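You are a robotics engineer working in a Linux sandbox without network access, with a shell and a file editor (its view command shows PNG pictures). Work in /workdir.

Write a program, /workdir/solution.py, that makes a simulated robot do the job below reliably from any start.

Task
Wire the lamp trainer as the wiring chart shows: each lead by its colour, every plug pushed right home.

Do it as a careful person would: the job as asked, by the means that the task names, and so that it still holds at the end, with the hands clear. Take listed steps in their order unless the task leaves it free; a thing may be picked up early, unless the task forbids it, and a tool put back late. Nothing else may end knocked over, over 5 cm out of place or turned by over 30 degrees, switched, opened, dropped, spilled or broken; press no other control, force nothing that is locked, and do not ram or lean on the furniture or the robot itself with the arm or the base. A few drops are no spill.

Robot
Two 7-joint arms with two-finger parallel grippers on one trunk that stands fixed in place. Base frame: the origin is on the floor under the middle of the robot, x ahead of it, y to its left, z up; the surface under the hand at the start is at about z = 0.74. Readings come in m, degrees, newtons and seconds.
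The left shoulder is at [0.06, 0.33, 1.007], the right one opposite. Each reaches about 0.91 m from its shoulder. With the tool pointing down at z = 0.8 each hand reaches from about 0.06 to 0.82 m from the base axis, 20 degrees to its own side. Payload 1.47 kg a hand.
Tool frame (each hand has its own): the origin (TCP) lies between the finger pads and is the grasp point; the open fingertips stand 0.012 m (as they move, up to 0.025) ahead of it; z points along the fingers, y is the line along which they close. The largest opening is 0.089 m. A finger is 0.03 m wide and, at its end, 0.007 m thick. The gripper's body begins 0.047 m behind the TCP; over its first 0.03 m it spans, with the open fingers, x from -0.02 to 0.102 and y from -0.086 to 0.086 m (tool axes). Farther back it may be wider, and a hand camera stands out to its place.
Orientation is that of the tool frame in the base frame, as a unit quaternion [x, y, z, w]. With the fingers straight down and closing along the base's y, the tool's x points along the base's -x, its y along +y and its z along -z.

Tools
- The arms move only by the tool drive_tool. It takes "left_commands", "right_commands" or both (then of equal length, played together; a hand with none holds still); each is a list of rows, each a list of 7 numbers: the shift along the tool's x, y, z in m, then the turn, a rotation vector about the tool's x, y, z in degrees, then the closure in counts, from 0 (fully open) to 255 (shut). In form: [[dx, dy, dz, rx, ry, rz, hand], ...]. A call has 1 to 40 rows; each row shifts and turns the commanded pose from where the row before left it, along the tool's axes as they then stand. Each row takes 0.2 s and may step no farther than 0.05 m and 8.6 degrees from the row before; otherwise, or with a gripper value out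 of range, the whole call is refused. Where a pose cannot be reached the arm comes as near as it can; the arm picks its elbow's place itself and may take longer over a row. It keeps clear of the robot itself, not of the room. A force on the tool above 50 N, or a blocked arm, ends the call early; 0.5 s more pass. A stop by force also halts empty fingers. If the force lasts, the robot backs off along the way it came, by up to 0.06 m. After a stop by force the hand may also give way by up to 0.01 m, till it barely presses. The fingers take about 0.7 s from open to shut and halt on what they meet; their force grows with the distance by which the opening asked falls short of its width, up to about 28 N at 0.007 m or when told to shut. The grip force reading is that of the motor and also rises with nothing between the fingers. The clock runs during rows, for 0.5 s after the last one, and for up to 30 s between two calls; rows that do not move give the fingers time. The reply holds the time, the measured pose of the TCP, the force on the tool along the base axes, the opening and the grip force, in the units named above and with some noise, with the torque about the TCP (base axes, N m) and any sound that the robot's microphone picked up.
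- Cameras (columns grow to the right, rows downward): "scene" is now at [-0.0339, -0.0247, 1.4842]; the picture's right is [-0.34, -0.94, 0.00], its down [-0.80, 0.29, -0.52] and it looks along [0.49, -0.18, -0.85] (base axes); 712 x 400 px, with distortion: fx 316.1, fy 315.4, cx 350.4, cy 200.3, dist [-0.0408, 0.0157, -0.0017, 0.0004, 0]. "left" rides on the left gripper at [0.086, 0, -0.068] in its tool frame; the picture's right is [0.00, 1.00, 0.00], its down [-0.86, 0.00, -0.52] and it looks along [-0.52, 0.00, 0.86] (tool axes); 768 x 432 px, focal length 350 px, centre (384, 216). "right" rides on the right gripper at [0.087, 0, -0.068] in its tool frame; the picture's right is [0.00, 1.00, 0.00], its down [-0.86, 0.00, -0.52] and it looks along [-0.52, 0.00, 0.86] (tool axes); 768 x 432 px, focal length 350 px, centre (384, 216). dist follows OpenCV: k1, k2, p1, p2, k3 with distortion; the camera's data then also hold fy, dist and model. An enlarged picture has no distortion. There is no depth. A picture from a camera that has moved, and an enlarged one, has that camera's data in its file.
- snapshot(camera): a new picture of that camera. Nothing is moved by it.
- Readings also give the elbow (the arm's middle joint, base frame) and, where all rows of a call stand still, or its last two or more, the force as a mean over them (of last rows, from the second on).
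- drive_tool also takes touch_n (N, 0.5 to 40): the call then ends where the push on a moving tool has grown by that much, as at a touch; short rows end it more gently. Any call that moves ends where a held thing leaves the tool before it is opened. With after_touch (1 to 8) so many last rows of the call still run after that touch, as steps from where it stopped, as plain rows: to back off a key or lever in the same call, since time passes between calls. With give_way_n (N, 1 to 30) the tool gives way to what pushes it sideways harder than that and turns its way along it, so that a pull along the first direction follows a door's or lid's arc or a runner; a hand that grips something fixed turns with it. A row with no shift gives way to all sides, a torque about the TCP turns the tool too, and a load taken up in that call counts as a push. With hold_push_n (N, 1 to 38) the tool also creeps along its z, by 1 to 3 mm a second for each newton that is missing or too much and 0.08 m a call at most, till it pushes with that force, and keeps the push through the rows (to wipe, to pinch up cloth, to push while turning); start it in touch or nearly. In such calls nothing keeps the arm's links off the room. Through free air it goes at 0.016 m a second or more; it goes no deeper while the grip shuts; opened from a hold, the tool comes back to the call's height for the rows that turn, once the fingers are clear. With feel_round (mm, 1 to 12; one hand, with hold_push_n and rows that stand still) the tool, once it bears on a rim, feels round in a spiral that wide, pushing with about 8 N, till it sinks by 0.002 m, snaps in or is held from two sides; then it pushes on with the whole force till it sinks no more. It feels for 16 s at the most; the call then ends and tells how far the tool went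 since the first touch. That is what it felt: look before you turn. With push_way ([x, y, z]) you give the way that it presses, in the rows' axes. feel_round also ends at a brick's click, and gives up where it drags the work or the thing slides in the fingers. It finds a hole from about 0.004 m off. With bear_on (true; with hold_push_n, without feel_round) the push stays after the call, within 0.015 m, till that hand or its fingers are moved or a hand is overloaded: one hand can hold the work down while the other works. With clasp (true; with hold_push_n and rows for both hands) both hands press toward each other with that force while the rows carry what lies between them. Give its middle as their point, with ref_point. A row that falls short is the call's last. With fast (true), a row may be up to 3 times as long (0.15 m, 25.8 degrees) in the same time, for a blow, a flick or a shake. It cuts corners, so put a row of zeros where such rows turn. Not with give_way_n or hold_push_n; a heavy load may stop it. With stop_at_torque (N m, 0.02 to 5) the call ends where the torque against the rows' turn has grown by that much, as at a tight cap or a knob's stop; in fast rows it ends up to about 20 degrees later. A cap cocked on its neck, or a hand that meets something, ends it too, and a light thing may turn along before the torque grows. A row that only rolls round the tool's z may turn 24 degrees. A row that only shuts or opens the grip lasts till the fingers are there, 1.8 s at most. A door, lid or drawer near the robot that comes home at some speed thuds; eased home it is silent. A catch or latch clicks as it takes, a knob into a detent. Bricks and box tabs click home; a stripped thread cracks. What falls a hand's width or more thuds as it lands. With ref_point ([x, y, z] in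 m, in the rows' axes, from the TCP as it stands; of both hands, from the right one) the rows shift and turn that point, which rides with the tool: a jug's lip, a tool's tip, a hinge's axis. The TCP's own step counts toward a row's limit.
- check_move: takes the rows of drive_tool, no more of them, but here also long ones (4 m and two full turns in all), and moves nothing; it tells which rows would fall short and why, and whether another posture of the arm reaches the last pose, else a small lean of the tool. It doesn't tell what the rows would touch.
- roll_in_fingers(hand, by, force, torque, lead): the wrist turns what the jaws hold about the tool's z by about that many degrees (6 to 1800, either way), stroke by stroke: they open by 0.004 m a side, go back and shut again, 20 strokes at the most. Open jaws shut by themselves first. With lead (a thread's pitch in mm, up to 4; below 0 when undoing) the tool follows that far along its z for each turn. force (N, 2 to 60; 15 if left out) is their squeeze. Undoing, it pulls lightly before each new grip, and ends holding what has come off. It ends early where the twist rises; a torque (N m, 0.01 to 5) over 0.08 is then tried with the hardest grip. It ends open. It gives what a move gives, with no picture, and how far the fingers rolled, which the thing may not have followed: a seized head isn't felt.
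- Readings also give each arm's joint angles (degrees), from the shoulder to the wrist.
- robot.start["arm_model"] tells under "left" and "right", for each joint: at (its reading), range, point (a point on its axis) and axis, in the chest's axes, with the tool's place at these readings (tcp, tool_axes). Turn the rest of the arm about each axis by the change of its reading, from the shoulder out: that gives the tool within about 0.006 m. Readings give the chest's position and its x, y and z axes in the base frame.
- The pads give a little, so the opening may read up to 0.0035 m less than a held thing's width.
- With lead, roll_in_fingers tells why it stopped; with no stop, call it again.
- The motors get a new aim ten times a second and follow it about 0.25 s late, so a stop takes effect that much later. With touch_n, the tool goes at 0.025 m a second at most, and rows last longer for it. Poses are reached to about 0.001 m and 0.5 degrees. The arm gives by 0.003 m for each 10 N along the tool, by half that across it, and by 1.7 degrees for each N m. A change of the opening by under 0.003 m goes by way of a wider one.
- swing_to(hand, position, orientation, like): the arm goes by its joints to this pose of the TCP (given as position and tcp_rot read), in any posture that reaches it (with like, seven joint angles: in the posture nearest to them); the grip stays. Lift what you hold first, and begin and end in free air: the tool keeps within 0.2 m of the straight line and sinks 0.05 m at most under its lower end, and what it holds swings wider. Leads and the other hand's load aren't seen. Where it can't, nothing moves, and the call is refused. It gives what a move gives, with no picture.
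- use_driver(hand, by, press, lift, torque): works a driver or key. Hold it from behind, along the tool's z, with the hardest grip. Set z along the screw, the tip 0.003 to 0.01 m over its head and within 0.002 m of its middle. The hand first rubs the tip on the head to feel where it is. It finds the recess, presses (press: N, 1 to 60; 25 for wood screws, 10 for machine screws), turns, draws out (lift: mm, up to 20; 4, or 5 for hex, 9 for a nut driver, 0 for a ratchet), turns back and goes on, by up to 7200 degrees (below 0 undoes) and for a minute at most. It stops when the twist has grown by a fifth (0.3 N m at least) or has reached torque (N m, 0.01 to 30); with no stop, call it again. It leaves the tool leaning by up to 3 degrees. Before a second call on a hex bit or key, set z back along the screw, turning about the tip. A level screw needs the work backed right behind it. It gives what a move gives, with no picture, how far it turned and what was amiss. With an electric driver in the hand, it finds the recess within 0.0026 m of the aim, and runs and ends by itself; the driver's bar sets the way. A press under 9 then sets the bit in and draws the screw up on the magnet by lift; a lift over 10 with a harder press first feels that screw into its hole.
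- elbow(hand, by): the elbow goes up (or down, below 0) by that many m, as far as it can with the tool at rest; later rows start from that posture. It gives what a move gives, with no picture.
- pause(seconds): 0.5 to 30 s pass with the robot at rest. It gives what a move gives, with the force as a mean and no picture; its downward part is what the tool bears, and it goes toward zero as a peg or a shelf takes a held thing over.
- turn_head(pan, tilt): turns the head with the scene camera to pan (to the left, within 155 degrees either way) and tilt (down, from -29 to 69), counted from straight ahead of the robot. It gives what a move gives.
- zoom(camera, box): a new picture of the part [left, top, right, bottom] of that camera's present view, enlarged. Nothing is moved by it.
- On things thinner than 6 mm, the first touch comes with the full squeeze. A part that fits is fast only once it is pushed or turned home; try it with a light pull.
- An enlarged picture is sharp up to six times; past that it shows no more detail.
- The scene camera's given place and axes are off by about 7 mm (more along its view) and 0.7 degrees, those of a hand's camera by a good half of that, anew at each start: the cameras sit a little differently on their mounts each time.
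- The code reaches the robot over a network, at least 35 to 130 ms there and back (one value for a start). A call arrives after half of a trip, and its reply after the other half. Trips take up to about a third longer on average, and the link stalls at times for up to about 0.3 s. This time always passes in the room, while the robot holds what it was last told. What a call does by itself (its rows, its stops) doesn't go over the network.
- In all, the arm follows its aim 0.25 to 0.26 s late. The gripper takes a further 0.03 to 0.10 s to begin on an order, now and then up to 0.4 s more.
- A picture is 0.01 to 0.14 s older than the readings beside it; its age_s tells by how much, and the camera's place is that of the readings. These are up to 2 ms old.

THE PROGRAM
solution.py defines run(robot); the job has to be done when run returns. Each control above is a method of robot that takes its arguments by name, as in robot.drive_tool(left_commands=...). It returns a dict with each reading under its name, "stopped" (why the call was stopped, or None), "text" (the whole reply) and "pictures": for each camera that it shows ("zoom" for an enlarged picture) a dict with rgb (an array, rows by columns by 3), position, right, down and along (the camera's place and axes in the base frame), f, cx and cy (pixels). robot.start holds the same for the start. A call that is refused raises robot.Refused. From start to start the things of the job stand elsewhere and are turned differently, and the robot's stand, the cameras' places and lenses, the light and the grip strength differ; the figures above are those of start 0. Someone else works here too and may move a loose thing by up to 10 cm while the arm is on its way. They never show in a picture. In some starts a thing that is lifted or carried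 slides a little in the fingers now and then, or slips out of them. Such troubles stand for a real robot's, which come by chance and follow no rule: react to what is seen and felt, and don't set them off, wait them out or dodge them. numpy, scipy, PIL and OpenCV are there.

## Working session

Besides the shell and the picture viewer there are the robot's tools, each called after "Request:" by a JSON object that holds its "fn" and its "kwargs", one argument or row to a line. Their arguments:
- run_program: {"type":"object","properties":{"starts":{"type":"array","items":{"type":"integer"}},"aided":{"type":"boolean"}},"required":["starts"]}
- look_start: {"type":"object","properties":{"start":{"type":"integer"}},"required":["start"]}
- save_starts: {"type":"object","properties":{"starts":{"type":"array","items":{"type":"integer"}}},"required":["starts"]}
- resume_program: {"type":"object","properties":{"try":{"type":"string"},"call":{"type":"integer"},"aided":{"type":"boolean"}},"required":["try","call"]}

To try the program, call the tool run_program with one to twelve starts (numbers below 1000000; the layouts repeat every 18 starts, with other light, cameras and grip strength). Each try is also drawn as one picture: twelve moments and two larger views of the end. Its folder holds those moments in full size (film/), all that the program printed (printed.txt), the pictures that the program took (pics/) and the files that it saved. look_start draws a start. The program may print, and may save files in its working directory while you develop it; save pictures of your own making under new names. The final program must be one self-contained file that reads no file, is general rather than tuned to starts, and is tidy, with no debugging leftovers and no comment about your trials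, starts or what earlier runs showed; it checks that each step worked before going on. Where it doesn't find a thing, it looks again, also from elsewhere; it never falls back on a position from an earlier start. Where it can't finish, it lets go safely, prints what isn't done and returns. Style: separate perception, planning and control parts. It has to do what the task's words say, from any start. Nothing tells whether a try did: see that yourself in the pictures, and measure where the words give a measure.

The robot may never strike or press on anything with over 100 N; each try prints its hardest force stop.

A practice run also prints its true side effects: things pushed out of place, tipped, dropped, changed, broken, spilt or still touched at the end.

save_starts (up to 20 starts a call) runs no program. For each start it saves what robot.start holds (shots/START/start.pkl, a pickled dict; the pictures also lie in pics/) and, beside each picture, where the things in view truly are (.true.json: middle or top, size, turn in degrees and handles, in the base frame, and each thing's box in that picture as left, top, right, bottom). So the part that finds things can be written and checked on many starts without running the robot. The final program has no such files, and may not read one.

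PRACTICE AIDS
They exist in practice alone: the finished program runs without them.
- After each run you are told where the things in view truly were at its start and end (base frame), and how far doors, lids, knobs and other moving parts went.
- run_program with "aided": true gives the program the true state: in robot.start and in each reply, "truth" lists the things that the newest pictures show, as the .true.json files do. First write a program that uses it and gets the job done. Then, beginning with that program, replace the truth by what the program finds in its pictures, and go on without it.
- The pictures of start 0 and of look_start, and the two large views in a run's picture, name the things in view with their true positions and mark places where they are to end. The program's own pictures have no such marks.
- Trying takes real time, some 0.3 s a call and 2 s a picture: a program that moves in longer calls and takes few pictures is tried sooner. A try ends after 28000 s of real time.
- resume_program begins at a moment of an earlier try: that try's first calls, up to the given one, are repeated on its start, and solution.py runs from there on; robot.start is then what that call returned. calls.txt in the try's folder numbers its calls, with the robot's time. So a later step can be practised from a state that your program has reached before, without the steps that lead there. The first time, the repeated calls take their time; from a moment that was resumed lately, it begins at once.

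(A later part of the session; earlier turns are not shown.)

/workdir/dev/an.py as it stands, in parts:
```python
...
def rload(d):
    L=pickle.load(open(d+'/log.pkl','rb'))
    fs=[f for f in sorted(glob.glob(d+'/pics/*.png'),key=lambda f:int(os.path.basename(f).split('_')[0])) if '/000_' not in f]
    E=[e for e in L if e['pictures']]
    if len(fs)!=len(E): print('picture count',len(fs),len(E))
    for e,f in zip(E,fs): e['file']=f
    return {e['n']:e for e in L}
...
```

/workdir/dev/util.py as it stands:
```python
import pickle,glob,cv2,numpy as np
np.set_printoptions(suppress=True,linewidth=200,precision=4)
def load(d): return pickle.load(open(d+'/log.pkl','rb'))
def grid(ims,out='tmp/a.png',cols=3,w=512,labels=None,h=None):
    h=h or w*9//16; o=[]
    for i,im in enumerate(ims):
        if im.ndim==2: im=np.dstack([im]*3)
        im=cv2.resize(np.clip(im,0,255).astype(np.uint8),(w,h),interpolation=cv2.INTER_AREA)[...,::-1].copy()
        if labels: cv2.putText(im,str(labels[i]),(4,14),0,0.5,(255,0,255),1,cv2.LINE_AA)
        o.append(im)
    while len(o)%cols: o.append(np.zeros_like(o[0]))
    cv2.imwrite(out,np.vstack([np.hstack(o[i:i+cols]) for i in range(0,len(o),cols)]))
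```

```bash
cd /workdir && cat src/c_plan.py src/d_ctl.py
```

```text
# -------------------------------------------------------------------- planning

FINGER_REACH = 0.0254       # from the TCP to the fingertips, near shut
FINGER_HALF_WIDTH = 0.015
FINGER_THICKNESS = 0.007
FIRM_TILT = 12.0            # keeps the gripper's body off the panel with the plug level
STICK_OUT = 0.005           # of the plug's face beyond the fingers
CARRY_HEIGHT = 0.085        # of a carried plug over the table


@dataclass(frozen=True)
class Pose:
    """A hand's pose.  With tilt the fingers point along the heading; with roll the hand leans to its right."""

    position: np.ndarray
    heading: float
    tilt: float = 0.0
    roll: float = 0.0

    DOWN = np.diag([-1.0, 1.0, -1.0])

    @property
    def rotation(self):
        return Rotation.from_euler("ZXY", [self.heading, self.roll, -self.tilt], degrees=True).as_matrix() @ self.DOWN

    @classmethod
    def from_reading(cls, position, quaternion, near_heading):
        turn = Rotation.from_matrix(Rotation.from_quat(quaternion).as_matrix() @ cls.DOWN)
        heading, roll, tilt = turn.as_euler("ZXY", degrees=True)
        return cls(np.array(position, float), near_heading + wrap(heading - near_heading), -tilt, roll)

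    def shifted(self, shift):
        return replace(self, position=self.position + shift)

    def at_height(self, z):
        return replace(self, position=np.r_[self.position[:2], z])

    def to_base(self, points):
        return self.position + np.asarray(points) @ self.rotation.T

    def to_tool(self, points):
        return (np.asarray(points) - self.position) @ self.rotation

    def blend(self, other, share):
        mine, theirs = (np.r_[pose.position, pose.heading, pose.tilt, pose.roll] for pose in (self, other))
        mixed = mine + share * (theirs - mine)
        return Pose(mixed[:3], *mixed[3:])

    def steps_to(self, other, stride, turn):
        angle = abs(other.heading - self.heading) + np.hypot(other.tilt - self.tilt, other.roll - self.roll)
        count = int(max(np.linalg.norm(other.position - self.position) / stride, angle / turn)) + 1
        return [self.blend(other, (index + 1) / count) for index in range(count)]


@dataclass(frozen=True)
class Hold:
    """How a plug sits in the fingers: its face in the tool frame, and the tilt at which it is level."""

    face: np.ndarray
    tilt: float

    @property
    def axis(self):
        return np.array([-np.cos(np.radians(self.tilt)), 0.0, np.sin(np.radians(self.tilt))])

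    def pose_for(self, face, heading, roll=0.0, pitch=0.0):
        """The hand's pose that puts the plug's face there."""
        pose = Pose(np.zeros(3), heading, self.tilt + pitch, roll)
        return pose.shifted(face - pose.to_base(self.face))


@dataclass(frozen=True)
class Grasp:
    pose: Pose
    opening: float


def hand_heading(side, heading):
    """The heading as this hand gets to it: by turning outward from straight ahead."""
    sign = SIDES[side]
    return sign * ((sign * heading + 50.0) % 360.0 - 50.0)


def park_pose(side):
    return Pose(np.array([0.33, 0.40 * SIDES[side], 1.05]), 40.0 * SIDES[side])


def gripper_points(opening):
    """Points all over the outside of the gripper and its camera, in the tool frame."""
    half = opening / 2
    sections = [(FINGER_REACH, -0.015, 0.015, half + FINGER_THICKNESS), (0.003, -0.015, 0.015, half + 0.016),
                (-0.02, -0.02, 0.02, half + 0.034), (-0.04, -0.02, 0.02, half + 0.051),
                (-0.075, -0.02, 0.02, half + 0.051), (-0.1, -0.02, 0.02, 0.052), (-0.12, -0.02, 0.02, 0.052),
                (-0.085, -0.038, 0.038, 0.015), (-0.12, -0.038, 0.038, 0.015),
                (-0.047, 0.05, 0.102, 0.03), (-0.09, 0.05, 0.105, 0.03)]
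    return np.array([(x, y, z) for z, back, front, width in sections
                     for x in np.linspace(back, front, 3) for y in np.linspace(-width, width, 5)])


def clearance(panel, plugged, pose, opening):
    """The gripper's distance from the trainer, its lamp and the plugs in it."""
    points = panel.local(pose.to_base(gripper_points(opening)))
    boxes = [((0.0, 0.002 - TRAINER_DEPTH / 2, TRAINER_HEIGHT / 2 - SOCKET_HEIGHT),
              (TRAINER_HALF_WIDTH, TRAINER_DEPTH / 2, TRAINER_HEIGHT / 2)),
             ((LAMP_LATERAL, 0.008, 0.05), (0.01, 0.009, 0.01))]
    boxes += [((socket_lateral(number), 0.022, 0.0), (0.01, 0.022, 0.012)) for number in plugged]
    return min(np.linalg.norm(np.maximum(np.abs(points - middle) - half, 0), axis=1).min() for middle, half in boxes)


def on_table(pose, opening, table):
    """The pose raised or lowered till the fingertips are just clear of the table."""
    return pose.shifted(UP * (table + 0.001 - pose.to_base(gripper_points(opening))[:, 2].min()))


def firm_grasp(side, plug, table, opening):
    """The grasp for plugging in: along the plug, with its face just ahead of the fingers."""
    pose = Pose(np.zeros(3), hand_heading(side, plug.heading), FIRM_TILT)
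    corner = pose.to_base([-FINGER_HALF_WIDTH, 0.0, FINGER_REACH])
    return Grasp(on_table(pose.shifted(plug.point(PLUG_FACE - STICK_OUT) - corner), opening, table), opening)


def slant_grasps(side, plug, table):
    """Grasps that do for moving a plug, the most natural first."""
    options = itertools.product((0, 180), (0, -20, 20, -35, 35, -50, 50), (0, 20, 33), (0, -8, 8, -13, 13))
    for back, skew, tilt, roll in sorted(options, key=lambda o: o[0] / 12 + abs(o[1]) + 0.3 * o[2] + 1.5 * abs(o[3])):
        opening = 0.022 + 0.00036 * abs(skew)
        pose = Pose(np.zeros(3), hand_heading(side, plug.heading + back + skew), tilt, roll)
        pinch = pose.to_base([FINGER_HALF_WIDTH * min(tilt / 45, 1.0), 0.0, FINGER_REACH - 0.002])
        yield Grasp(on_table(pose.shifted(plug.point(-0.003) - pinch), opening, table), opening)


def socket_roll(side, number):
    """Leans the hand away from the lamp."""
    beside = socket_lateral(number) - LAMP_LATERAL
    return -18.0 * np.sign(beside) if abs(beside) < 0.04 else 0.0


def socket_pose(panel, hold, side, number, out, up=0.0):
    """The hand's pose with the plug's face this far in front of a socket."""
    return hold.pose_for(panel.point(socket_lateral(number), out, up), panel.heading, socket_roll(side, number))


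def carry_path(panel, hold, side, start, number):
    """From the grasp up, round and down to a stand-off in front of the socket."""
    lifted = start.shifted(UP * (CARRY_HEIGHT - PLUG_RADIUS))
    lateral, out, _ = panel.local(lifted.position)
    turning = lifted.shifted(panel.axes[1] * max(0.0, 0.1 - out))
    rise = CARRY_HEIGHT - SOCKET_HEIGHT
    return [lifted, turning, socket_pose(panel, hold, side, number, 0.06, rise),
            socket_pose(panel, hold, side, number, 0.034, rise), socket_pose(panel, hold, side, number, 0.034)]


def draw_out_path(panel, hold, side, start, number, landing, pitch):
    """Draws a lead out from under the others till it hangs free, then lays it from the landing to the socket."""
    sign = SIDES[side]
    lifted = start.shifted(UP * 0.05)
    lateral, out, _ = panel.local(lifted.position)
    outside = sign * max(sign * lateral + 0.04, 0.3)
    hanging = CABLE_LENGTH + 0.115

    def pose(place, height, turn, pitch):
        return hold.pose_for(panel.on_table(*place, height), panel.heading + turn, pitch=pitch)

    goal = np.array([socket_lateral(number), 0.07])
    path = [lifted, hold.pose_for(panel.on_table(outside, max(out, 0.1), 0.16), start.heading, pitch=10.0),
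            pose((outside, 0.14), hanging, 30.0 * sign, pitch), pose(landing, hanging, 0.0, pitch)]
    for angle in np.radians([5.0, 25.0, 45.0, 65.0]):
        path.append(pose(landing + (goal - landing) * np.sin(angle) ** 1.3,
                         0.04 + (CABLE_LENGTH + 0.02) * np.cos(angle), 0.0, pitch * np.cos(angle)))
    return path + carry_path(panel, hold, side, start, number)[2:]


def calibration_poses(panel, side):
    """Poses that show the socket row to a hand's camera from different sides."""
    sign = SIDES[side]
    for lateral, turn, tilt, roll, out, up in ((0.0, 0, 25, 0, 0.17, 0.10), (0.03, 40, 8, 0, 0.13, 0.08),
                                               (0.0, 10, -10, -18, 0.11, 0.10), (-0.03, -30, 15, 15, 0.12, 0.07),
                                               (0.05, 0, 12, 0, 0.07, 0.045)):
        heading = panel.heading + sign * turn
        yield Pose(panel.point(sign * lateral, 0.0, up) - out * direction(heading), heading, tilt, sign * roll)


# --------------------------------------------------------------------- control

SHUT = 255
PARK_JOINTS = (35.0, -48.0, -25.0, 135.0, -18.0, 87.0, -125.0)
HAND_CAMERA = np.array([0.0865, 0.0, -0.068])


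class Setback(Exception):
    """A step did not work; the job goes on from a new look at the table."""


def grip_counts(opening):
    return int(np.clip(round(245 - opening / 0.000392), 0, SHUT))


class Arm:
    """Moves one hand through poses and keeps its latest readings."""

    def __init__(self, robot, side):
        self.robot, self.side = robot, side
        self.reply = robot.start
        self.grip = 0
        self.aim = park_pose(side)
        self.aim = self.pose

    def reading(self, name):
        return self.reply[f"{self.side}_{name}"]

    @property
    def pose(self):
        return Pose.from_reading(self.reading("position"), self.reading("tcp_rot"), self.aim.heading)

    @property
    def force(self):
        return np.array(self.reply.get(f"{self.side}_mean force", self.reading("force")), float)

    def rows(self, path, stride, turn):
        rows, before = [], self.aim
        for goal in path:
            for pose in before.steps_to(goal, stride, turn):
                twist = Rotation.from_matrix(before.rotation.T @ pose.rotation).as_rotvec(degrees=True)
                rows.append([*map(float, before.to_tool(pose.position)), *map(float, twist), self.grip])
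                before = pose
        return rows

    def still(self, count):
        return [[0.0] * 6 + [self.grip]] * count

    def drive(self, rows, **options):
        for first in range(0, len(rows), 40):
            self.reply = self.robot.drive_tool(**{f"{self.side}_commands": rows[first:first + 40]}, **options)
            if self.reply["stopped"]:
                break
        return self.reply["stopped"]

    def follow(self, path, stride=0.04, rest=0, **options):
        """Goes through the poses; tells whether the hand got to the last one."""
        stopped = self.drive(self.rows(path, stride, 8.4) + self.still(rest), **options)
        self.aim = path[-1]
        turn = Rotation.from_matrix(self.pose.rotation.T @ self.aim.rotation).magnitude()
        arrived = not stopped and np.linalg.norm(self.pose.position - self.aim.position) < 0.008 and turn < 0.05
        if not arrived:
            self.aim = self.pose
        return arrived

    def move(self, *path, **options):
        if not self.follow(path, **options):
            raise Setback(f"the {self.side} hand was held up: {self.reply['stopped'] or 'out of reach'}")

    def place(self, pose, tolerance=0.0006):
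        """Goes to a pose close by and trims what error is left."""
        self.move(pose, stride=0.012, rest=3)
        for _ in range(3):
            error = pose.position - self.pose.position
            if np.abs(error).max() <= tolerance:
                break
            self.move(self.aim.shifted(np.where(np.abs(error) > tolerance, error, 0.0)), rest=2)

    def can_follow(self, path):
        text = self.robot.check_move(**{f"{self.side}_commands": self.rows(path, 0.4, 50.0)})["text"]
        return "fall short" not in text

    def set_grip(self, counts):
        self.grip = counts
        self.drive(self.still(2))

    def push(self, way, force, feel):
        """Presses along a way given in the tool's axes, feeling round for a hole."""
        self.drive(self.still(3), hold_push_n=force, push_way=[float(part) for part in way], feel_round=feel)
        self.aim = self.pose

    def park(self):
        """Goes up and aside, out of the head camera's view, and into the usual posture."""
        goal = park_pose(self.side)
        if np.linalg.norm(self.pose.position - goal.position) > 0.01:
            self.follow([self.aim.at_height(max(self.aim.position[2], 0.93)), goal], stride=0.049)
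        joints = np.array(self.reading("joint angles"))
        if np.abs(joints - PARK_JOINTS).max() > 25 or np.linalg.norm(self.pose.position - goal.position) > 0.01:
            try:
                self.reply = self.robot.swing_to(hand=self.side, position=goal.position.tolist(), like=list(PARK_JOINTS),
                                                 orientation=Rotation.from_matrix(goal.rotation).as_quat().tolist())
                self.aim = goal
                self.aim = self.pose
            except self.robot.Refused:
                pass


class Eyes:
    """Takes pictures of given places."""

    def __init__(self, robot):
        self.robot = robot
        self.scene = robot.start["pictures"]["scene"]

    def turn_head(self, pan, tilt):
        self.robot.turn_head(pan=pan, tilt=tilt)
        self.scene = self.snapshot("scene")

    def snapshot(self, camera):
        return self.robot.snapshot(camera=camera)["pictures"][camera]

    def zoom(self, camera, view, points):
        """An enlarged picture of the part of the view that holds these points."""
        size = np.array(view.rgb.shape[1::-1], float)
        pixels = np.clip(view.project(points).reshape(-1, 2), 0, size)
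        span = size * np.clip(np.max(np.ptp(pixels, axis=0) / size), 1 / 6, 0.995)
        corner = np.clip((pixels.min(axis=0) + pixels.max(axis=0) - span) / 2, 0.1, size - span - 0.1)
        return self.robot.zoom(camera=camera, box=[*map(float, corner), *map(float, corner + span)])["pictures"]["zoom"]

    def scene_zoom(self, points):
        return self.zoom("scene", View(self.scene), points)

    def hand_zoom(self, arm, points):
        pose = arm.pose
        axes = np.array([[0, 1, 0], [-0.856, 0, -0.517], [-0.517, 0, 0.856]]) @ pose.rotation.T
        picture = {**self.robot.start["pictures"][arm.side], **dict(zip(("right", "down", "along"), axes)),
                   "position": pose.to_base(HAND_CAMERA)}
        return self.zoom(arm.side, View(picture), points)


def box_corners(middle, half):
    return middle + half * np.array(list(itertools.product((-1, 1), repeat=3)))
```

```bash
cd /workdir && cat src/e_job.py dev/rec.py dev/an.py dev/build.py
```

```text
class Job:
    """Carries the work out, one plug at a time, looking before and after each step."""

    def __init__(self, robot):
        self.robot = robot
        self.arms = {side: Arm(robot, side) for side in SIDES}
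        self.eyes = Eyes(robot)
        self.calibration = None
        self.wiring = None
        self.plugged = {}

    @property
    def panel(self):
        return self.calibration.panel

    def note(self, *a):
        print(*a)

    def prepare(self):
        for arm in self.arms.values():
            arm.grip = grip_counts(0.026)
            arm.park()
        self.eyes.turn_head(0.0, 50.0)
        picture = self.eyes.scene_zoom(box_corners(np.array([0.5, 0.0, ROUGH_TABLE + 0.05]), [0.18, 0.42, 0.05]))
        self.calibration = Calibration(find_panel(View(picture)))
        self.calibration.add("scene", self.eyes.scene_zoom(self.panel.point([[-0.28], [0.28]], 0.0, [-0.05, 0.05])), 0.008)
        self.wiring = read_chart(self.eyes.scene_zoom(self.panel.point([[-0.35], [0.35]], -0.25, [0.0, 0.3]))["rgb"])
        for side, arm in self.arms.items():
            for index in range(5):
                arm.move(list(calibration_poses(self.panel, side))[index], stride=0.049, rest=3)
                self.calibration.add(side, self.eyes.snapshot(side), 0.008 if index else 0.022)
            arm.park()
        e = np.concatenate(self.calibration.misfit(self.panel, self.calibration.mounts))
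        self.note('cal', len(e), np.sqrt(np.mean(e ** 2)).round(3), self.panel, self.wiring)

    def survey(self):
        laterals, outs = (-0.5, 0.42), (-0.12, 0.42)
        picture = self.eyes.scene_zoom(self.panel.on_table([[-0.46], [0.38]], [-0.08, 0.34]))
        table = TableMap(self.calibration.view("scene", picture), self.panel, laterals, outs)
        return table, {colour: table.plugs(colour)[:2 - sum(c == colour for c in self.plugged.values())] for colour in COLOURS}

    def look_at(self, arm, plug, half):
        view = self.calibration.view(arm.side, self.eyes.hand_zoom(arm, box_corners(plug.centre, [half, half, 0.0])))
        lateral, out, _ = self.panel.local(plug.centre)
        table = TableMap(view, self.panel, (lateral - 0.08, lateral + 0.08), (out - 0.08, out + 0.08))
        near = [other for other in table.plugs(plug.colour) if np.linalg.norm(other.centre - plug.centre) < 0.03]
        if not near:
            raise Setback(f"the {plug.colour} plug is no longer where it was")
        return refine_plug([view], near[0])

    def pick(self, arm, plug, choose):
        grasp = choose(plug)
        arm.grip = grip_counts(grasp.opening)
        arm.move(grasp.pose.shifted(UP * 0.14), grasp.pose.shifted(UP * 0.06), stride=0.049, rest=3)
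        plug = self.look_at(arm, plug, 0.04)
        grasp = choose(plug)
        arm.move(grasp.pose.shifted(UP * 0.03), stride=0.02)
        ok = arm.follow([grasp.pose], touch_n=5, rest=2)
        self.note('down', plug.colour, round(plug.score, 2), ok, arm.reply['stopped'], (1000 * (arm.pose.position - grasp.pose.position)).round(1), arm.force)
        self.eyes.hand_zoom(arm, box_corners(plug.centre, [0.02, 0.02, 0.0]))
        face = arm.pose.to_tool(plug.point(PLUG_FACE))
        arm.set_grip(SHUT)
        if not 0.008 < arm.reading("width") < 0.0145:
            raise Setback(f"the grip on the {plug.colour} plug reads {arm.reading('width')}")
        return Hold(face * (1, 0, 1), arm.pose.tilt)

    def plug_in(self, arm, plug, number, landing=None):
        hold = self.pick(arm, plug, lambda p: firm_grasp(arm.side, p, self.panel.table, 0.026))
        self.hold = hold
        around = lambda: box_corners(arm.pose.to_base(hold.face), 0.02)
        self.eyes.hand_zoom(arm, around())
        if landing is None:
            path = carry_path(self.panel, hold, arm.side, arm.aim, number)
        else:
            for pitch in (30.0, 45.0, 15.0, 60.0):
                path = draw_out_path(self.panel, hold, arm.side, arm.aim, number, landing, pitch)
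                ok = arm.can_follow(path)
                self.note('draw', pitch, ok)
                if ok:
                    break
        arm.move(*path[:-1], stride=0.03)
        arm.place(path[-1])
        view = self.calibration.view(arm.side, self.eyes.hand_zoom(arm, np.r_[around(), box_corners(self.panel.socket(number), 0.012)]))
        m = fit_disc(view, self.panel, socket_lateral(number), 0.0)
        self.note('disc', None if m is None else (1000 * (m - (socket_lateral(number), 0))).round(1), 'w', arm.reading('width'))
        arm.place(socket_pose(self.panel, hold, arm.side, number, 0.021))
        self.eyes.hand_zoom(arm, np.r_[around(), box_corners(self.panel.socket(number), 0.012)])
        where = lambda: (1000 * (self.panel.local(arm.pose.to_base(hold.face)) - (socket_lateral(number), 0, 0))).round(1)
        before, t0 = where(), arm.reply['clock']
        arm.push(hold.axis, 15.0, 5.0)
        self.note('push', number, before, where(), arm.force, round(arm.reply['clock'] - t0, 1), arm.reply['stopped'], self.extra(arm.reply))
        self.eyes.hand_zoom(arm, around())
        if where()[1] > 4:
            raise Setback("not home")
        if number == 6:
            for i in range(5):
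                arm.follow([arm.aim.shifted(self.panel.axes[1] * 0.001)], rest=2)
                self.note('  pull', where(), arm.force, self.extra(arm.reply))
            arm.push(hold.axis, 15.0, 5.0)
            self.note('push', where(), arm.force, self.extra(arm.reply))
        arm.set_grip(grip_counts(0.024))
        self.plugged[number] = plug.colour
        arm.move(arm.aim.shifted(arm.aim.rotation @ [0, 0, -0.05]))

    def extra(self, r):
        return [l[:150] for l in r['text'].split('\n') if not l.startswith(('clock', 'left_', 'right_', 'chest', 'head pan')) and 'allow' not in l]

    def shift(self, arm, plug):
        def choose(p):
            for grasp in slant_grasps(arm.side, p, self.panel.table):
                if clearance(self.panel, self.plugged, grasp.pose, grasp.opening) > 0.002:
                    return grasp
            raise Setback("no grasp")
        self.note('shift', plug.colour, self.panel.local(plug.centre).round(3), choose(plug))
        self.pick(arm, plug, choose)
        out = self.panel.local(plug.centre)[1]
        goal = arm.aim.shifted(self.panel.axes[1] * max(0.085 - out, 0.03))
        arm.move(arm.aim.shifted(UP * 0.012), goal.shifted(UP * 0.012), goal.shifted(UP * 0.002), stride=0.015)
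        arm.set_grip(grip_counts(0.024))
        arm.move(arm.aim.shifted(UP * 0.04))

    def work(self):
        self.prepare()
        steps = [(c, 'left') for c in ('green', 'blue', 'black', 'yellow')] + [(c, 'right') for c in ('yellow', 'blue', 'green', 'black')] + [('red', None), ('red', None)]
        tries = 0
        while steps and tries < 18:
            tries += 1
            table, plugs = self.survey()
            colour, side = steps[0]
            if not plugs[colour]:
                self.note('missing', colour)
                steps.pop(0)
                continue
            landing = None
            lat = lambda p: self.panel.local(p.centre)[0]
            if side is None and colour not in self.plugged.values():
                plug = max(plugs[colour], key=lambda p: abs(lat(p) + 0.026))
                side = 'left' if lat(plug) > 0 else 'right'
                landing = np.array([(0.23 if side == 'left' else 0.127) - 0.36, 0.22])
            else:
                side = side or ('left' if 3 in self.plugged else 'right')
                plug = max(plugs[colour], key=lambda p: SIDES[side] * lat(p))
            arm, number = self.arms[side], self.wiring[colour][side == 'right']
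            grasp = firm_grasp(side, plug, self.panel.table, 0.026)
            self.note('--', colour, side, number, self.panel.local(plug.centre)[:2].round(3), round(plug.heading), round(plug.score, 2), 't', arm.reply['clock'])
            try:
                if clearance(self.panel, self.plugged, grasp.pose, grasp.opening) < 0.003:
                    self.shift(arm, plug)
                elif not arm.can_follow([grasp.pose.shifted(UP * 0.14), grasp.pose]):
                    self.note('unreachable')
                    steps.insert(min(len(steps) - 3, 6), steps.pop(0))
                else:
                    self.plug_in(arm, plug, number, landing)
                    steps.pop(0)
            except Setback as trouble:
                self.note('SETBACK', trouble)
                arm.follow([arm.aim.shifted(self.panel.axes[1] * 0.03)])
                arm.set_grip(grip_counts(0.03))
            arm.park()
        self.survey()


def run(robot):
    Job(robot).work()


import pickle, traceback, sys, os
np.set_printoptions(suppress=True, linewidth=200, precision=4)
_run = run
class Rec:
    def __init__(s, robot):
        s.r = robot; s.start = robot.start; s.Refused = robot.Refused; s.log = []; s.job = None
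    def __getattr__(s, name):
        def call(**kw):
            r = getattr(s.r, name)(**kw)
            f = sys._getframe(1); who = []
            while f and len(who) < 7:
                who.append(f.f_code.co_name)
                if isinstance(f.f_locals.get('self'), Job): s.job = f.f_locals['self']
                f = f.f_back
            e = {k: v for k, v in r.items() if k != 'pictures'}
            e.update(name=name, kw=kw, who=who, n=len(s.log) + 1,
                     pictures={c: {k: v for k, v in p.items() if k != 'rgb'} for c, p in r.get('pictures', {}).items()})
            j = s.job
            if j is not None and j.calibration is not None:
                e['cal'] = (j.panel.centre, j.panel.heading, dict(j.calibration.mounts)); e['plugged'] = dict(j.plugged)
                h = getattr(j, 'hold', None)
                if h is not None: e['hold'] = (h.face, h.tilt)
            s.log.append(e)
            return r
        return call
def run(robot):
    rec = Rec(robot); out = open('notes.txt', 'w'); import builtins
    def pr(*a, **k):
        builtins.print('[%d]' % len(rec.log), *a, file=out, flush=True)
        t = ' '.join(map(str, a))
        if t[:1].isupper(): builtins.print('[%d]' % len(rec.log), t[:160])
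    globals()['print'] = pr
    try: _run(rec)
    except Exception: traceback.print_exc(file=out); builtins.print(traceback.format_exc()[-600:])
    finally:
        pickle.dump(rec.log, open('log.pkl', 'wb')); out.close()
from util import *
from sol import *
import json,os
def rload(d):
    L=pickle.load(open(d+'/log.pkl','rb'))
    fs=[f for f in sorted(glob.glob(d+'/pics/*.png'),key=lambda f:int(os.path.basename(f).split('_')[0])) if '/000_' not in f]
    E=[e for e in L if e['pictures']]
    if len(fs)!=len(E): print('picture count',len(fs),len(E))
    for e,f in zip(E,fs): e['file']=f
    return {e['n']:e for e in L}
def pic(d,e):
    c=list(e['pictures'])[0]; p=dict(e['pictures'][c]); p['rgb']=cv2.imread(e['file'])[...,::-1].copy(); return p
def panel(e): return Panel(e['cal'][0],e['cal'][1])
def view(d,e): return View(pic(d,e),e['cal'][2][e['kw']['camera']])
def pose(e,s): return Pose.from_reading(e[s+'_position'],e[s+'_tcp_rot'],90*SIDES[s])
def extra(e): return [l[:200] for l in e['text'].split('\n') if not l.startswith(('clock','left_','right_','chest','head pan')) and 'allow' not in l]
def show(d,a,b):
    L=rload(d)
    for n in range(a,min(b,len(L))+1):
        e=L[n]; s='left' if ('left_commands' in e['kw'] or e['kw'].get('hand')=='left') else 'right'
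        if 'clock' in e and s+'_position' in e:
            p=pose(e,s); P=panel(e) if 'cal' in e else None
            print(n,e['name'],'/'.join(e['who'][1:4][::-1]),s[0],len(e['kw'].get(s+'_commands',[])),e['clock'],(P.local(p.position)*1000).round(1) if P else p.position,np.round([p.heading,p.tilt,p.roll],1),'F',e[s+'_force'],'w',e[s+'_width'],'J',np.round(e[s+'_joint angles']).astype(int).tolist(),extra(e))
        else: print(n,e['name'],extra(e) if e['name']=='check_move' else '')
def surveys(d): return [e for e in rload(d).values() if e['name']=='zoom' and 'survey' in e['who']]
if __name__=='__main__':
    import sys; show(glob.glob('runs/'+sys.argv[1])[0],int(sys.argv[2]),int(sys.argv[3]))
import sys,glob
src=''.join(open(f).read() for f in sorted(glob.glob('/workdir/src/[a-y]_*.py')))
open('/workdir/dev/sol.py','w').write(src)
if len(sys.argv)>1:
    extra=''.join(open('/workdir/dev/'+f).read() for f in sys.argv[1:] if f!='final')
    open('/workdir/solution.py','w').write(src.rstrip('\n')+'\n'+extra)
```

View /workdir/tmp/a.png

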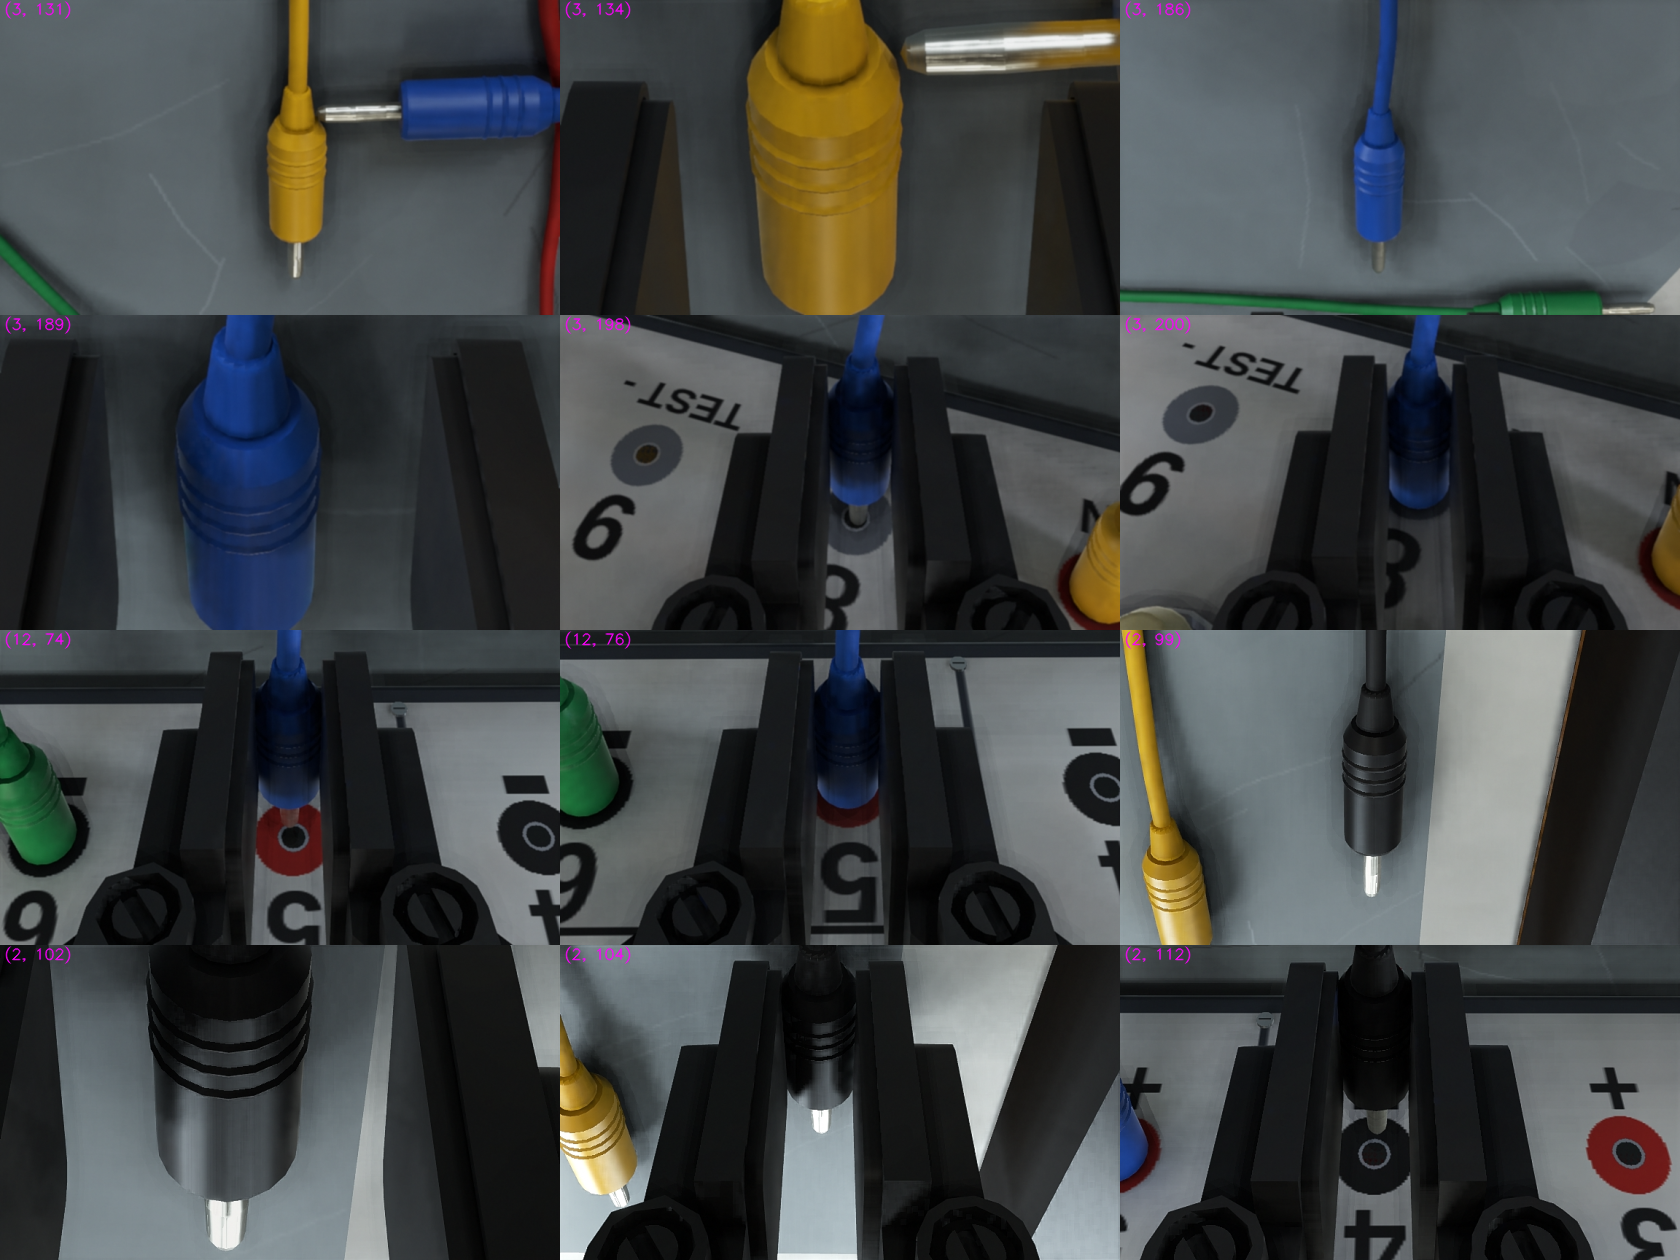

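View /workdir/tmp/b.png

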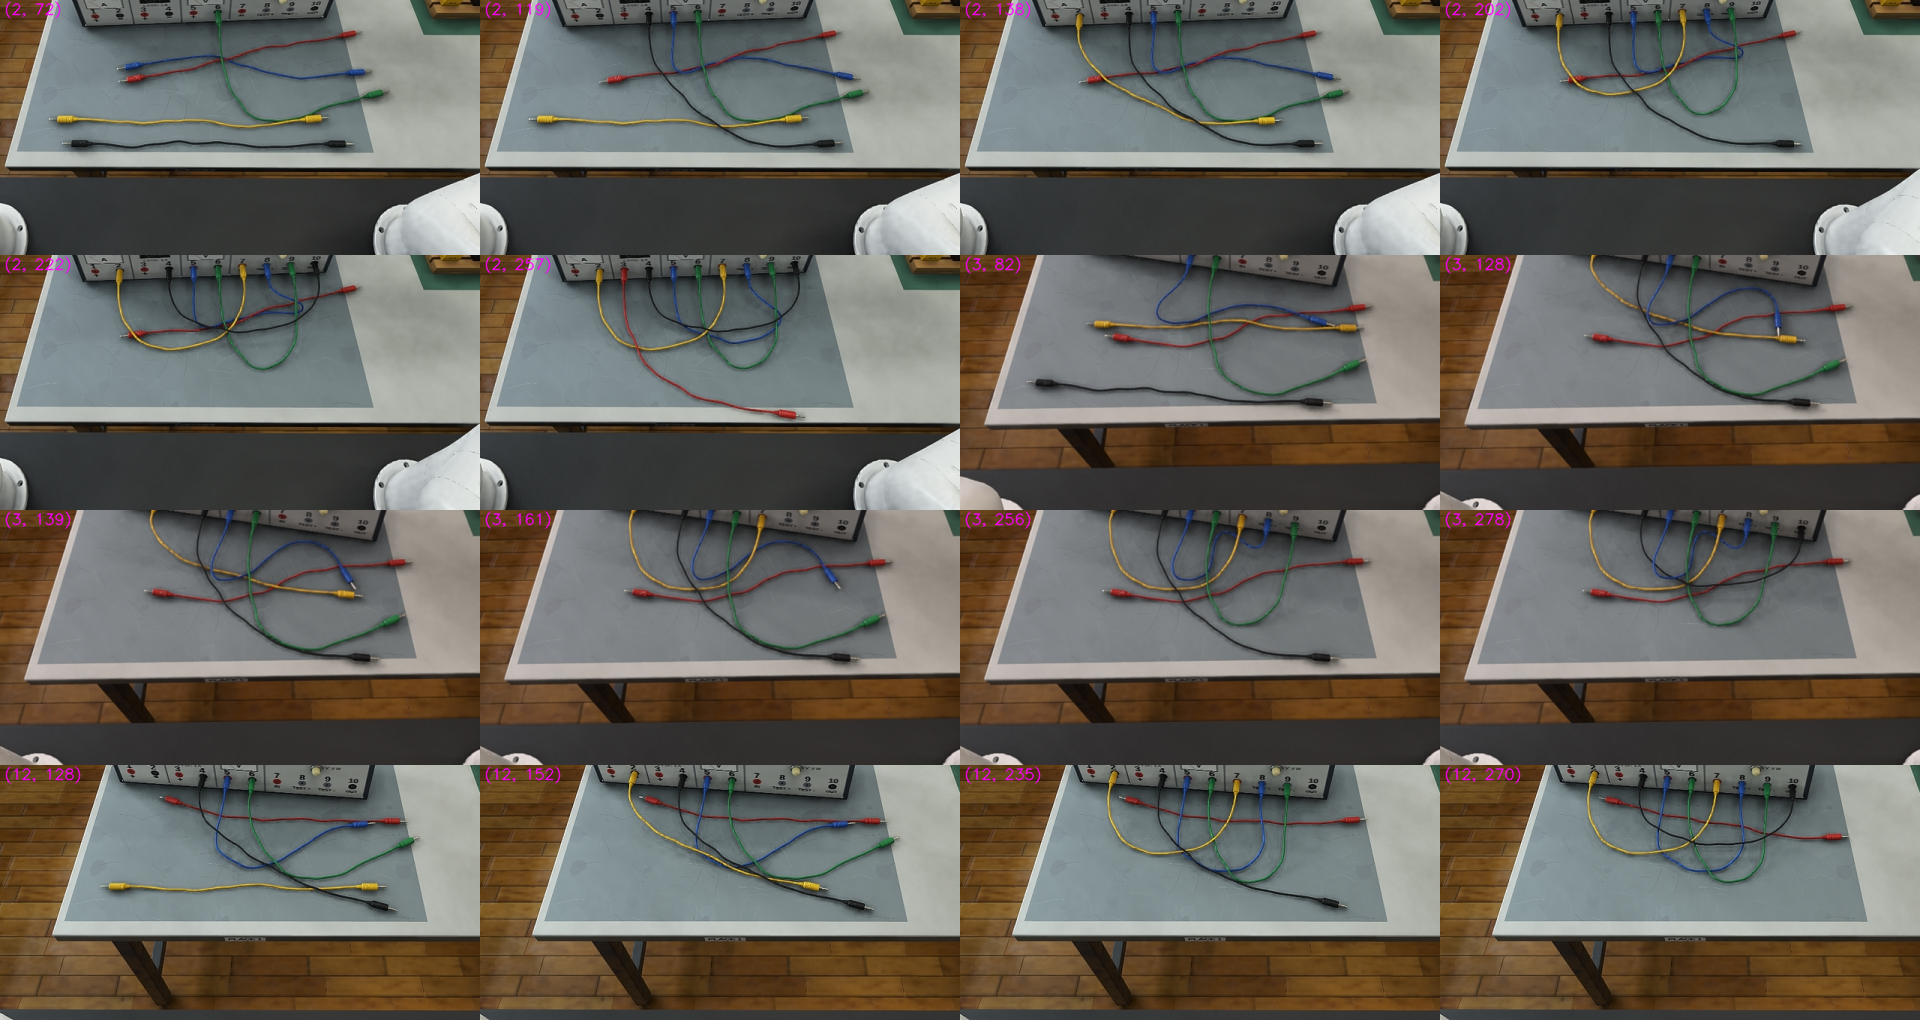

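```bash
cd /workdir && cat dev/util.py && ls runs | tail -20 && cat > dev/q1.py <<'E'
from an import *
d=glob.glob('runs/009_start2')[0]; L=rload(d)
for n in (99,102,104,112,114,119):
    e=L[n]; print(n,e['name'],e['who'][1:4])
    for t in e.get('truth',[]) or []: print('   ',t)
    if n==102: break
E
./py dev/q1.py | cut -c1-700; cat runs/009_start2/notes.txt | cut -c1-220; tail -25 runs/009_start2/printed.txt | cut -c1-400
```

```text
import pickle,glob,cv2,numpy as np
np.set_printoptions(suppress=True,linewidth=200,precision=4)
def load(d): return pickle.load(open(d+'/log.pkl','rb'))
def grid(ims,out='tmp/a.png',cols=3,w=512,labels=None,h=None):
    h=h or w*9//16; o=[]
    for i,im in enumerate(ims):
        if im.ndim==2: im=np.dstack([im]*3)
        im=cv2.resize(np.clip(im,0,255).astype(np.uint8),(w,h),interpolation=cv2.INTER_AREA)[...,::-1].copy()
        if labels: cv2.putText(im,str(labels[i]),(4,14),0,0.5,(255,0,255),1,cv2.LINE_AA)
        o.append(im)
    while len(o)%cols: o.append(np.zeros_like(o[0]))
    cv2.imwrite(out,np.vstack([np.hstack(o[i:i+cols]) for i in range(0,len(o),cols)]))
002_start1
003_start2
004_start2
005_start2
006_start2
007_start2
008_start12
008_start14
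008_start15
008_start16
008_start3
008_start4
008_start5
008_start9
009_start12
009_start14
009_start2
009_start3
009_start4
009_start8
99 zoom ['hand_zoom', 'look_at', 'pick']
    {'name': 'red patch lead', 'centre': [0.387, -0.093, 0.743], 'corners': [[0.343, 0.109, 0.746], [0.438, -0.293, 0.746], [0.438, -0.293, 0.746], [0.343, 0.109, 0.746]], 'top_z': 0.746}
    {'name': 'red test plug', 'centre': [0.338, 0.133, 0.746], 'size': [0.012, 0.012, 0.054], 'yaw': 6.0, 'tilt': 90, 'foot_top_z': [0.74, 0.752]}
    {'name': 'red test plug', 'centre': [0.444, -0.317, 0.746], 'size': [0.012, 0.012, 0.054], 'yaw': 29.0, 'tilt': 90, 'foot_top_z': [0.74, 0.752]}
    {'name': 'yellow patch lead', 'centre': [0.257, 0.02, 0.742], 'corners': [[0.261, 0.227, 0.746], [0.261, -0.186, 0.746], [0.261, -0.186, 0.746], [0.261, 0.227, 0.746]], 'top_z': 0.746}
    {'name': 'yellow test plug', 'centre': [0.26, 0.252, 0.746], 'size': [0.012, 0.012, 0.054], 'yaw': -27.0, 'tilt': 90, 'foot_top_z': [0.74, 0.752]}
    {'name': 'yellow test plug', 'centre': [0.263, -0.211, 0.746], 'size': [0.012, 0.012, 0.054], 'yaw': 166.0, 'tilt': 90, 'foot_top_z': [0.74, 0.752]}
    {'name': 'black patch lead', 'centre': [0.217, -0.013, 0.742], 'corners': [[0.217, 0.193, 0.746], [0.218, -0.22, 0.746], [0.218, -0.22, 0.746], [0.217, 0.193, 0.746]], 'top_z': 0.746}
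    {'name': 'black test plug', 'centre': [0.217, 0.218, 0.746], 'size': [0.012, 0.012, 0.054], 'yaw': -19.0, 'tilt': 90, 'foot_top_z': [0.74, 0.752]}
    {'name': 'black test plug', 'centre': [0.218, -0.245, 0.746], 'size': [0.012, 0.012, 0.054], 'yaw': 33.0, 'tilt': 90, 'foot_top_z': [0.74, 0.752]}
    {'name': 'blue patch lead', 'centre': [0.376, -0.111, 0.752], 'corners': [[0.352, -0.303, 0.746], [0.352, -0.303, 0.746], [0.434, 0.014, 0.785], [0.356, 0.014, 0.765]], 'top_z': 0.785}
    {'name': 'blue test plug', 'centre': [0.459, 0.016, 0.785], 'size': [0.012, 0.012, 0.054], 'yaw': -63.0, 'tilt': 89, 'foot_top_z': [0.779, 0.792]}
    {'name': 'blue test plug', 'centre': [0.347, -0.327, 0.746], 'size': [0.012, 0.012, 0.054], 'yaw': 168.0, 'tilt': 90, 'foot_top_z': [0.738, 0.755]}
    {'name': 'green patch lead', 'centre': [0.31, -0.136, 0.752], 'corners': [[0.305, -0.313, 0.746], [0.305, -0.313, 0.746], [0.436, -0.037, 0.785], [0.321, -0.054, 0.755]], 'top_z': 0.785}
    {'name': 'green test plug', 'centre': [0.461, -0.035, 0.785], 'size': [0.012, 0.012, 0.054], 'yaw': 89.0, 'tilt': 90, 'foot_top_z': [0.779, 0.791]}
    {'name': 'green test plug', 'centre': [0.311, -0.337, 0.746], 'size': [0.012, 0.012, 0.054], 'yaw': -169.0, 'tilt': 90, 'foot_top_z': [0.74, 0.752]}
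    {'name': 'plug-in lamp', 'centre': [0.51, -0.541, 0.773], 'size': [0.037, 0.017, 0.051], 'yaw': 90.0, 'tilt': 0, 'foot_top_z': [0.748, 0.799]}
102 zoom ['hand_zoom', 'pick', 'plug_in']
    {'name': 'red patch lead', 'centre': [0.387, -0.093, 0.743], 'corners': [[0.343, 0.109, 0.746], [0.438, -0.293, 0.746], [0.438, -0.293, 0.746], [0.343, 0.109, 0.746]], 'top_z': 0.746}
    {'name': 'red test plug', 'centre': [0.338, 0.133, 0.746], 'size': [0.012, 0.012, 0.054], 'yaw': 6.0, 'tilt': 90, 'foot_top_z': [0.74, 0.752]}
    {'name': 'red test plug', 'centre': [0.444, -0.317, 0.746], 'size': [0.012, 0.012, 0.054], 'yaw': 29.0, 'tilt': 90, 'foot_top_z': [0.74, 0.752]}
    {'name': 'yellow patch lead', 'centre': [0.257, 0.02, 0.742], 'corners': [[0.261, 0.227, 0.746], [0.261, -0.186, 0.746], [0.261, -0.186, 0.746], [0.261, 0.227, 0.746]], 'top_z': 0.746}
    {'name': 'yellow test plug', 'centre': [0.26, 0.252, 0.746], 'size': [0.012, 0.012, 0.054], 'yaw': -27.0, 'tilt': 90, 'foot_top_z': [0.74, 0.752]}
    {'name': 'yellow test plug', 'centre': [0.263, -0.211, 0.746], 'size': [0.012, 0.012, 0.054], 'yaw': 166.0, 'tilt': 90, 'foot_top_z': [0.74, 0.752]}
    {'name': 'black patch lead', 'centre': [0.217, -0.013, 0.742], 'corners': [[0.217, 0.193, 0.746], [0.218, -0.22, 0.746], [0.218, -0.22, 0.746], [0.217, 0.193, 0.746]], 'top_z': 0.746}
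    {'name': 'black test plug', 'centre': [0.217, 0.218, 0.746], 'size': [0.012, 0.012, 0.054], 'yaw': -19.0, 'tilt': 90, 'foot_top_z': [0.74, 0.752]}
    {'name': 'black test plug', 'centre': [0.218, -0.245, 0.746], 'size': [0.012, 0.012, 0.054], 'yaw': 33.0, 'tilt': 90, 'foot_top_z': [0.74, 0.752]}
    {'name': 'blue patch lead', 'centre': [0.376, -0.111, 0.752], 'corners': [[0.352, -0.303, 0.746], [0.352, -0.303, 0.746], [0.434, 0.014, 0.785], [0.356, 0.014, 0.765]], 'top_z': 0.785}
    {'name': 'blue test plug', 'centre': [0.459, 0.016, 0.785], 'size': [0.012, 0.012, 0.054], 'yaw': -63.0, 'tilt': 89, 'foot_top_z': [0.779, 0.792]}
    {'name': 'blue test plug', 'centre': [0.347, -0.327, 0.746], 'size': [0.012, 0.012, 0.054], 'yaw': 168.0, 'tilt': 90, 'foot_top_z': [0.738, 0.755]}
    {'name': 'green patch lead', 'centre': [0.31, -0.136, 0.752], 'corners': [[0.305, -0.313, 0.746], [0.305, -0.313, 0.746], [0.436, -0.037, 0.785], [0.321, -0.054, 0.755]], 'top_z': 0.785}
    {'name': 'green test plug', 'centre': [0.461, -0.035, 0.785], 'size': [0.012, 0.012, 0.054], 'yaw': 89.0, 'tilt': 90, 'foot_top_z': [0.779, 0.791]}
    {'name': 'green test plug', 'centre': [0.311, -0.337, 0.746], 'size': [0.012, 0.012, 0.054], 'yaw': -169.0, 'tilt': 90, 'foot_top_z': [0.74, 0.752]}
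    {'name': 'plug-in lamp', 'centre': [0.51, -0.541, 0.773], 'size': [0.037, 0.017, 0.051], 'yaw': 90.0, 'tilt': 0, 'foot_top_z': [0.748, 0.799]}
[29] cal 64 0.193 Panel(centre=array([ 0.4695, -0.0092,  0.7856]), heading=2.859555857790202) {'red': (1, 3), 'yellow': (2, 7), 'green': (6, 9), 'blue': (5, 8), 'black': (4, 10)}
[30] -- green left 6 [0.18  0.155] 87 0.99 t 26.1
[35] down green 0.97 True None [ 0.6 -0.3 -0.6] [-0.13  0.06 -0.12]
[43] disc [-0.2 -0.1] w 0.012
[49] push 6 [ 0.6 21.   0.6] [-0.4 -0.6 -0.8] [-5.65 -0.58 -0.09] 4.8 stopped in row 3 (left hand): it sank and bears again, or is held from two sides; the commanded pose is now the measured one ['the left tool went sinc
[51]   pull [-0.4 -0.6 -0.9] [0.56 0.22 1.  ] []
[52]   pull [-0.4 -0.6 -0.9] [ 4.63 -0.1  -0.03] []
[53]   pull [-0.3 -0.3 -0.9] [ 6.28 -0.1  -0.63] []
[54]   pull [-0.3 -0.2 -0.6] [ 5.96 -0.32 -0.62] []
[55]   pull [-0.4  1.2 -0.6] [ 6.44  0.01 -0.45] []
[56] push [-0.4 -0.8 -2.4] [-8.01 -1.1   1.29] ['the left tool went since the first touch: [0.0026, 0.0002, 0.0004]']
[61] -- blue left 5 [0.152 0.066] 100 1.0 t 105.9
[61] shift blue [ 0.152  0.066 -0.039] Grasp(pose=Pose(position=array([0.3938, 0.1358, 0.7693]), heading=np.float64(100.5), tilt=0, roll=-8), opening=0.022)
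[65] down blue 0.97 True None [-1.   0.  -0.7] [ 0.04  0.1  -0.31]
[72] -- blue left 5 [0.155 0.096] 102 1.0 t 124.3
[77] down blue 0.97 False stopped in row 2 (left hand): the force on the tool changed by as much as was asked; the commanded pose now lies on the row's line, as far along as the tool got [-2.8  2.2 -0.5] [0.1 0.3 1.9]
[86] disc [-0.3  0.2] w 0.0119
[90] push 5 [-0.2 20.4  0.3] [-0.5 -0.5  0.2] [-5.71  0.64  1.34] 4.5 stopped in row 3 (left hand): it sank and bears again, or is held from two sides; the commanded pose is now the measured one ['the left tool went sinc
[96] -- black left 4 [0.24  0.242] 92 0.89 t 159.5
[101] down black 0.72 True None [1.  0.6 0.2] [-0.16  0.11 -0.5 ]
[107] disc [-0.2  0. ] w 0.0119
[113] push 4 [ 0.4 20.8 -0.1] [-0.1 -5.6 -0.1] [-4.97 -0.87  1.17] 5.0 stopped in row 3 (left hand): it sank and bears again, or is held from two sides; the commanded pose is now the measured one ['the left tool went sin
[119] -- yellow left 2 [0.27  0.197] 90 1.0 t 193.3
[124] down yellow 0.84 True None [-1.3  0.   0.3] [ 0.05  0.06 -0.07]
[130] disc [-0.   0.3] w 0.0119
[133] push 2 [ 0.4 21.2 -0.5] [-0.5 -1.4 -1.2] [-5.11 -1.41  1.01] 5.0 stopped in row 3 (left hand): it sank and bears again, or is held from two sides; the commanded pose is now the measured one ['the left tool went sin
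[138] -- yellow right 7 [-0.177  0.219] -86 1.0 t 45.7
[143] down yellow 0.84 True None [ 0.8 -1.1 -1.3] [-0.02 -0.34  0.06]
[150] disc [0.  0.2] w 0.0122
[154] push 7 [-0.1 21.3 -0.5] [-0.3 -0.1  0.4] [-6.09 -0.67  1.69] 3.9 stopped in row 3 (right hand): it sank and bears again, or is held from two sides; the commanded pose is now the measured one ['the right tool went s
[160] -- blue right 8 [-0.31   0.138] -102 1.0 t 253.0
[165] down blue 0.97 True None [-0.6  2.2 -0.1] [ 0.13  0.01 -0.14]
[172] disc [0.4 0.5] w 0.012
[177] push 8 [-0.5 21.5 -0.1] [-0.5  0.3 -0.9] [-5.25  0.11  1.12] 4.4 stopped in row 3 (right hand): it sank and bears again, or is held from two sides; the commanded pose is now the measured one ['the right tool went s
[182] -- green right 9 [-0.319  0.174] -74 0.99 t 286.3
[187] down green 0.97 True None [1.2 2.1 0.4] [ 0.38 -0.39 -0.05]
[194] disc [-0.5 -0.5] w 0.0122
[197] push 9 [-0.6 20.6  0.5] [-0.2  0.8 -0.8] [-5.44 -0.84 -0.15] 4.4 stopped in row 3 (right hand): it sank and bears again, or is held from two sides; the commanded pose is now the measured one ['the right tool went s
[202] -- black right 10 [-0.24   0.263] -87 0.95 t 316.5
[207] down black 0.59 True None [-0.8 -0.2  0.6] [-0.01  0.06 -0.23]
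[214] disc [-0.1 -0.2] w 0.0119
[217] push 10 [ 0.3 21.5 -0.3] [-0.3 -4.7 -1.4] [-8.53 -0.56  1.66] 6.9 stopped in row 3 (right hand): it sank and bears again, or is held from two sides; the commanded pose is now the measured one ['the right tool went 
[222] -- red right 3 [-0.305  0.041] -75 1.0 t 350.8
[222] shift red [-0.305  0.041 -0.039] Grasp(pose=Pose(position=array([ 0.4433, -0.313 ,  0.767 ]), heading=np.float64(-75.0), tilt=0, roll=0), opening=0.022)
[226] down red 0.97 True None [ 1.8  0.  -0. ] [-0.08  0.08 -0.04]
[233] -- red right 3 [-0.306  0.085] -82 1.0 t 367.8
[238] down red 0.94 True None [ 1.7  1.5 -1.8] [0.01 0.01 0.14]
[242] draw 30.0 True
[247] disc [-0.3  0.8] w 0.0119
[252] push 3 [-0.  20.5  0.1] [-0.3 -0.7  0.3] [-5.23 -1.98  1.19] 4.4 stopped in row 3 (right hand): it sank and bears again, or is held from two sides; the commanded pose is now the measured one ['the right tool went s
[257] -- red left 1 [-0.163  0.287] -98 1.0 t 221.8
[262] down red 0.97 True None [-0.7 -2.3  1.1] [-0.39  0.06 -0.06]
[270] disc [-0.2  0.2] w 0.0119
[275] push 1 [ 0.4 20.8  0.3] [-0.4 -1.6 -0.7] [-5.21 -1.11 -0.23] 4.9 stopped in row 3 (left hand): it sank and bears again, or is held from two sides; the commanded pose is now the measured one ['the left tool went sin
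```

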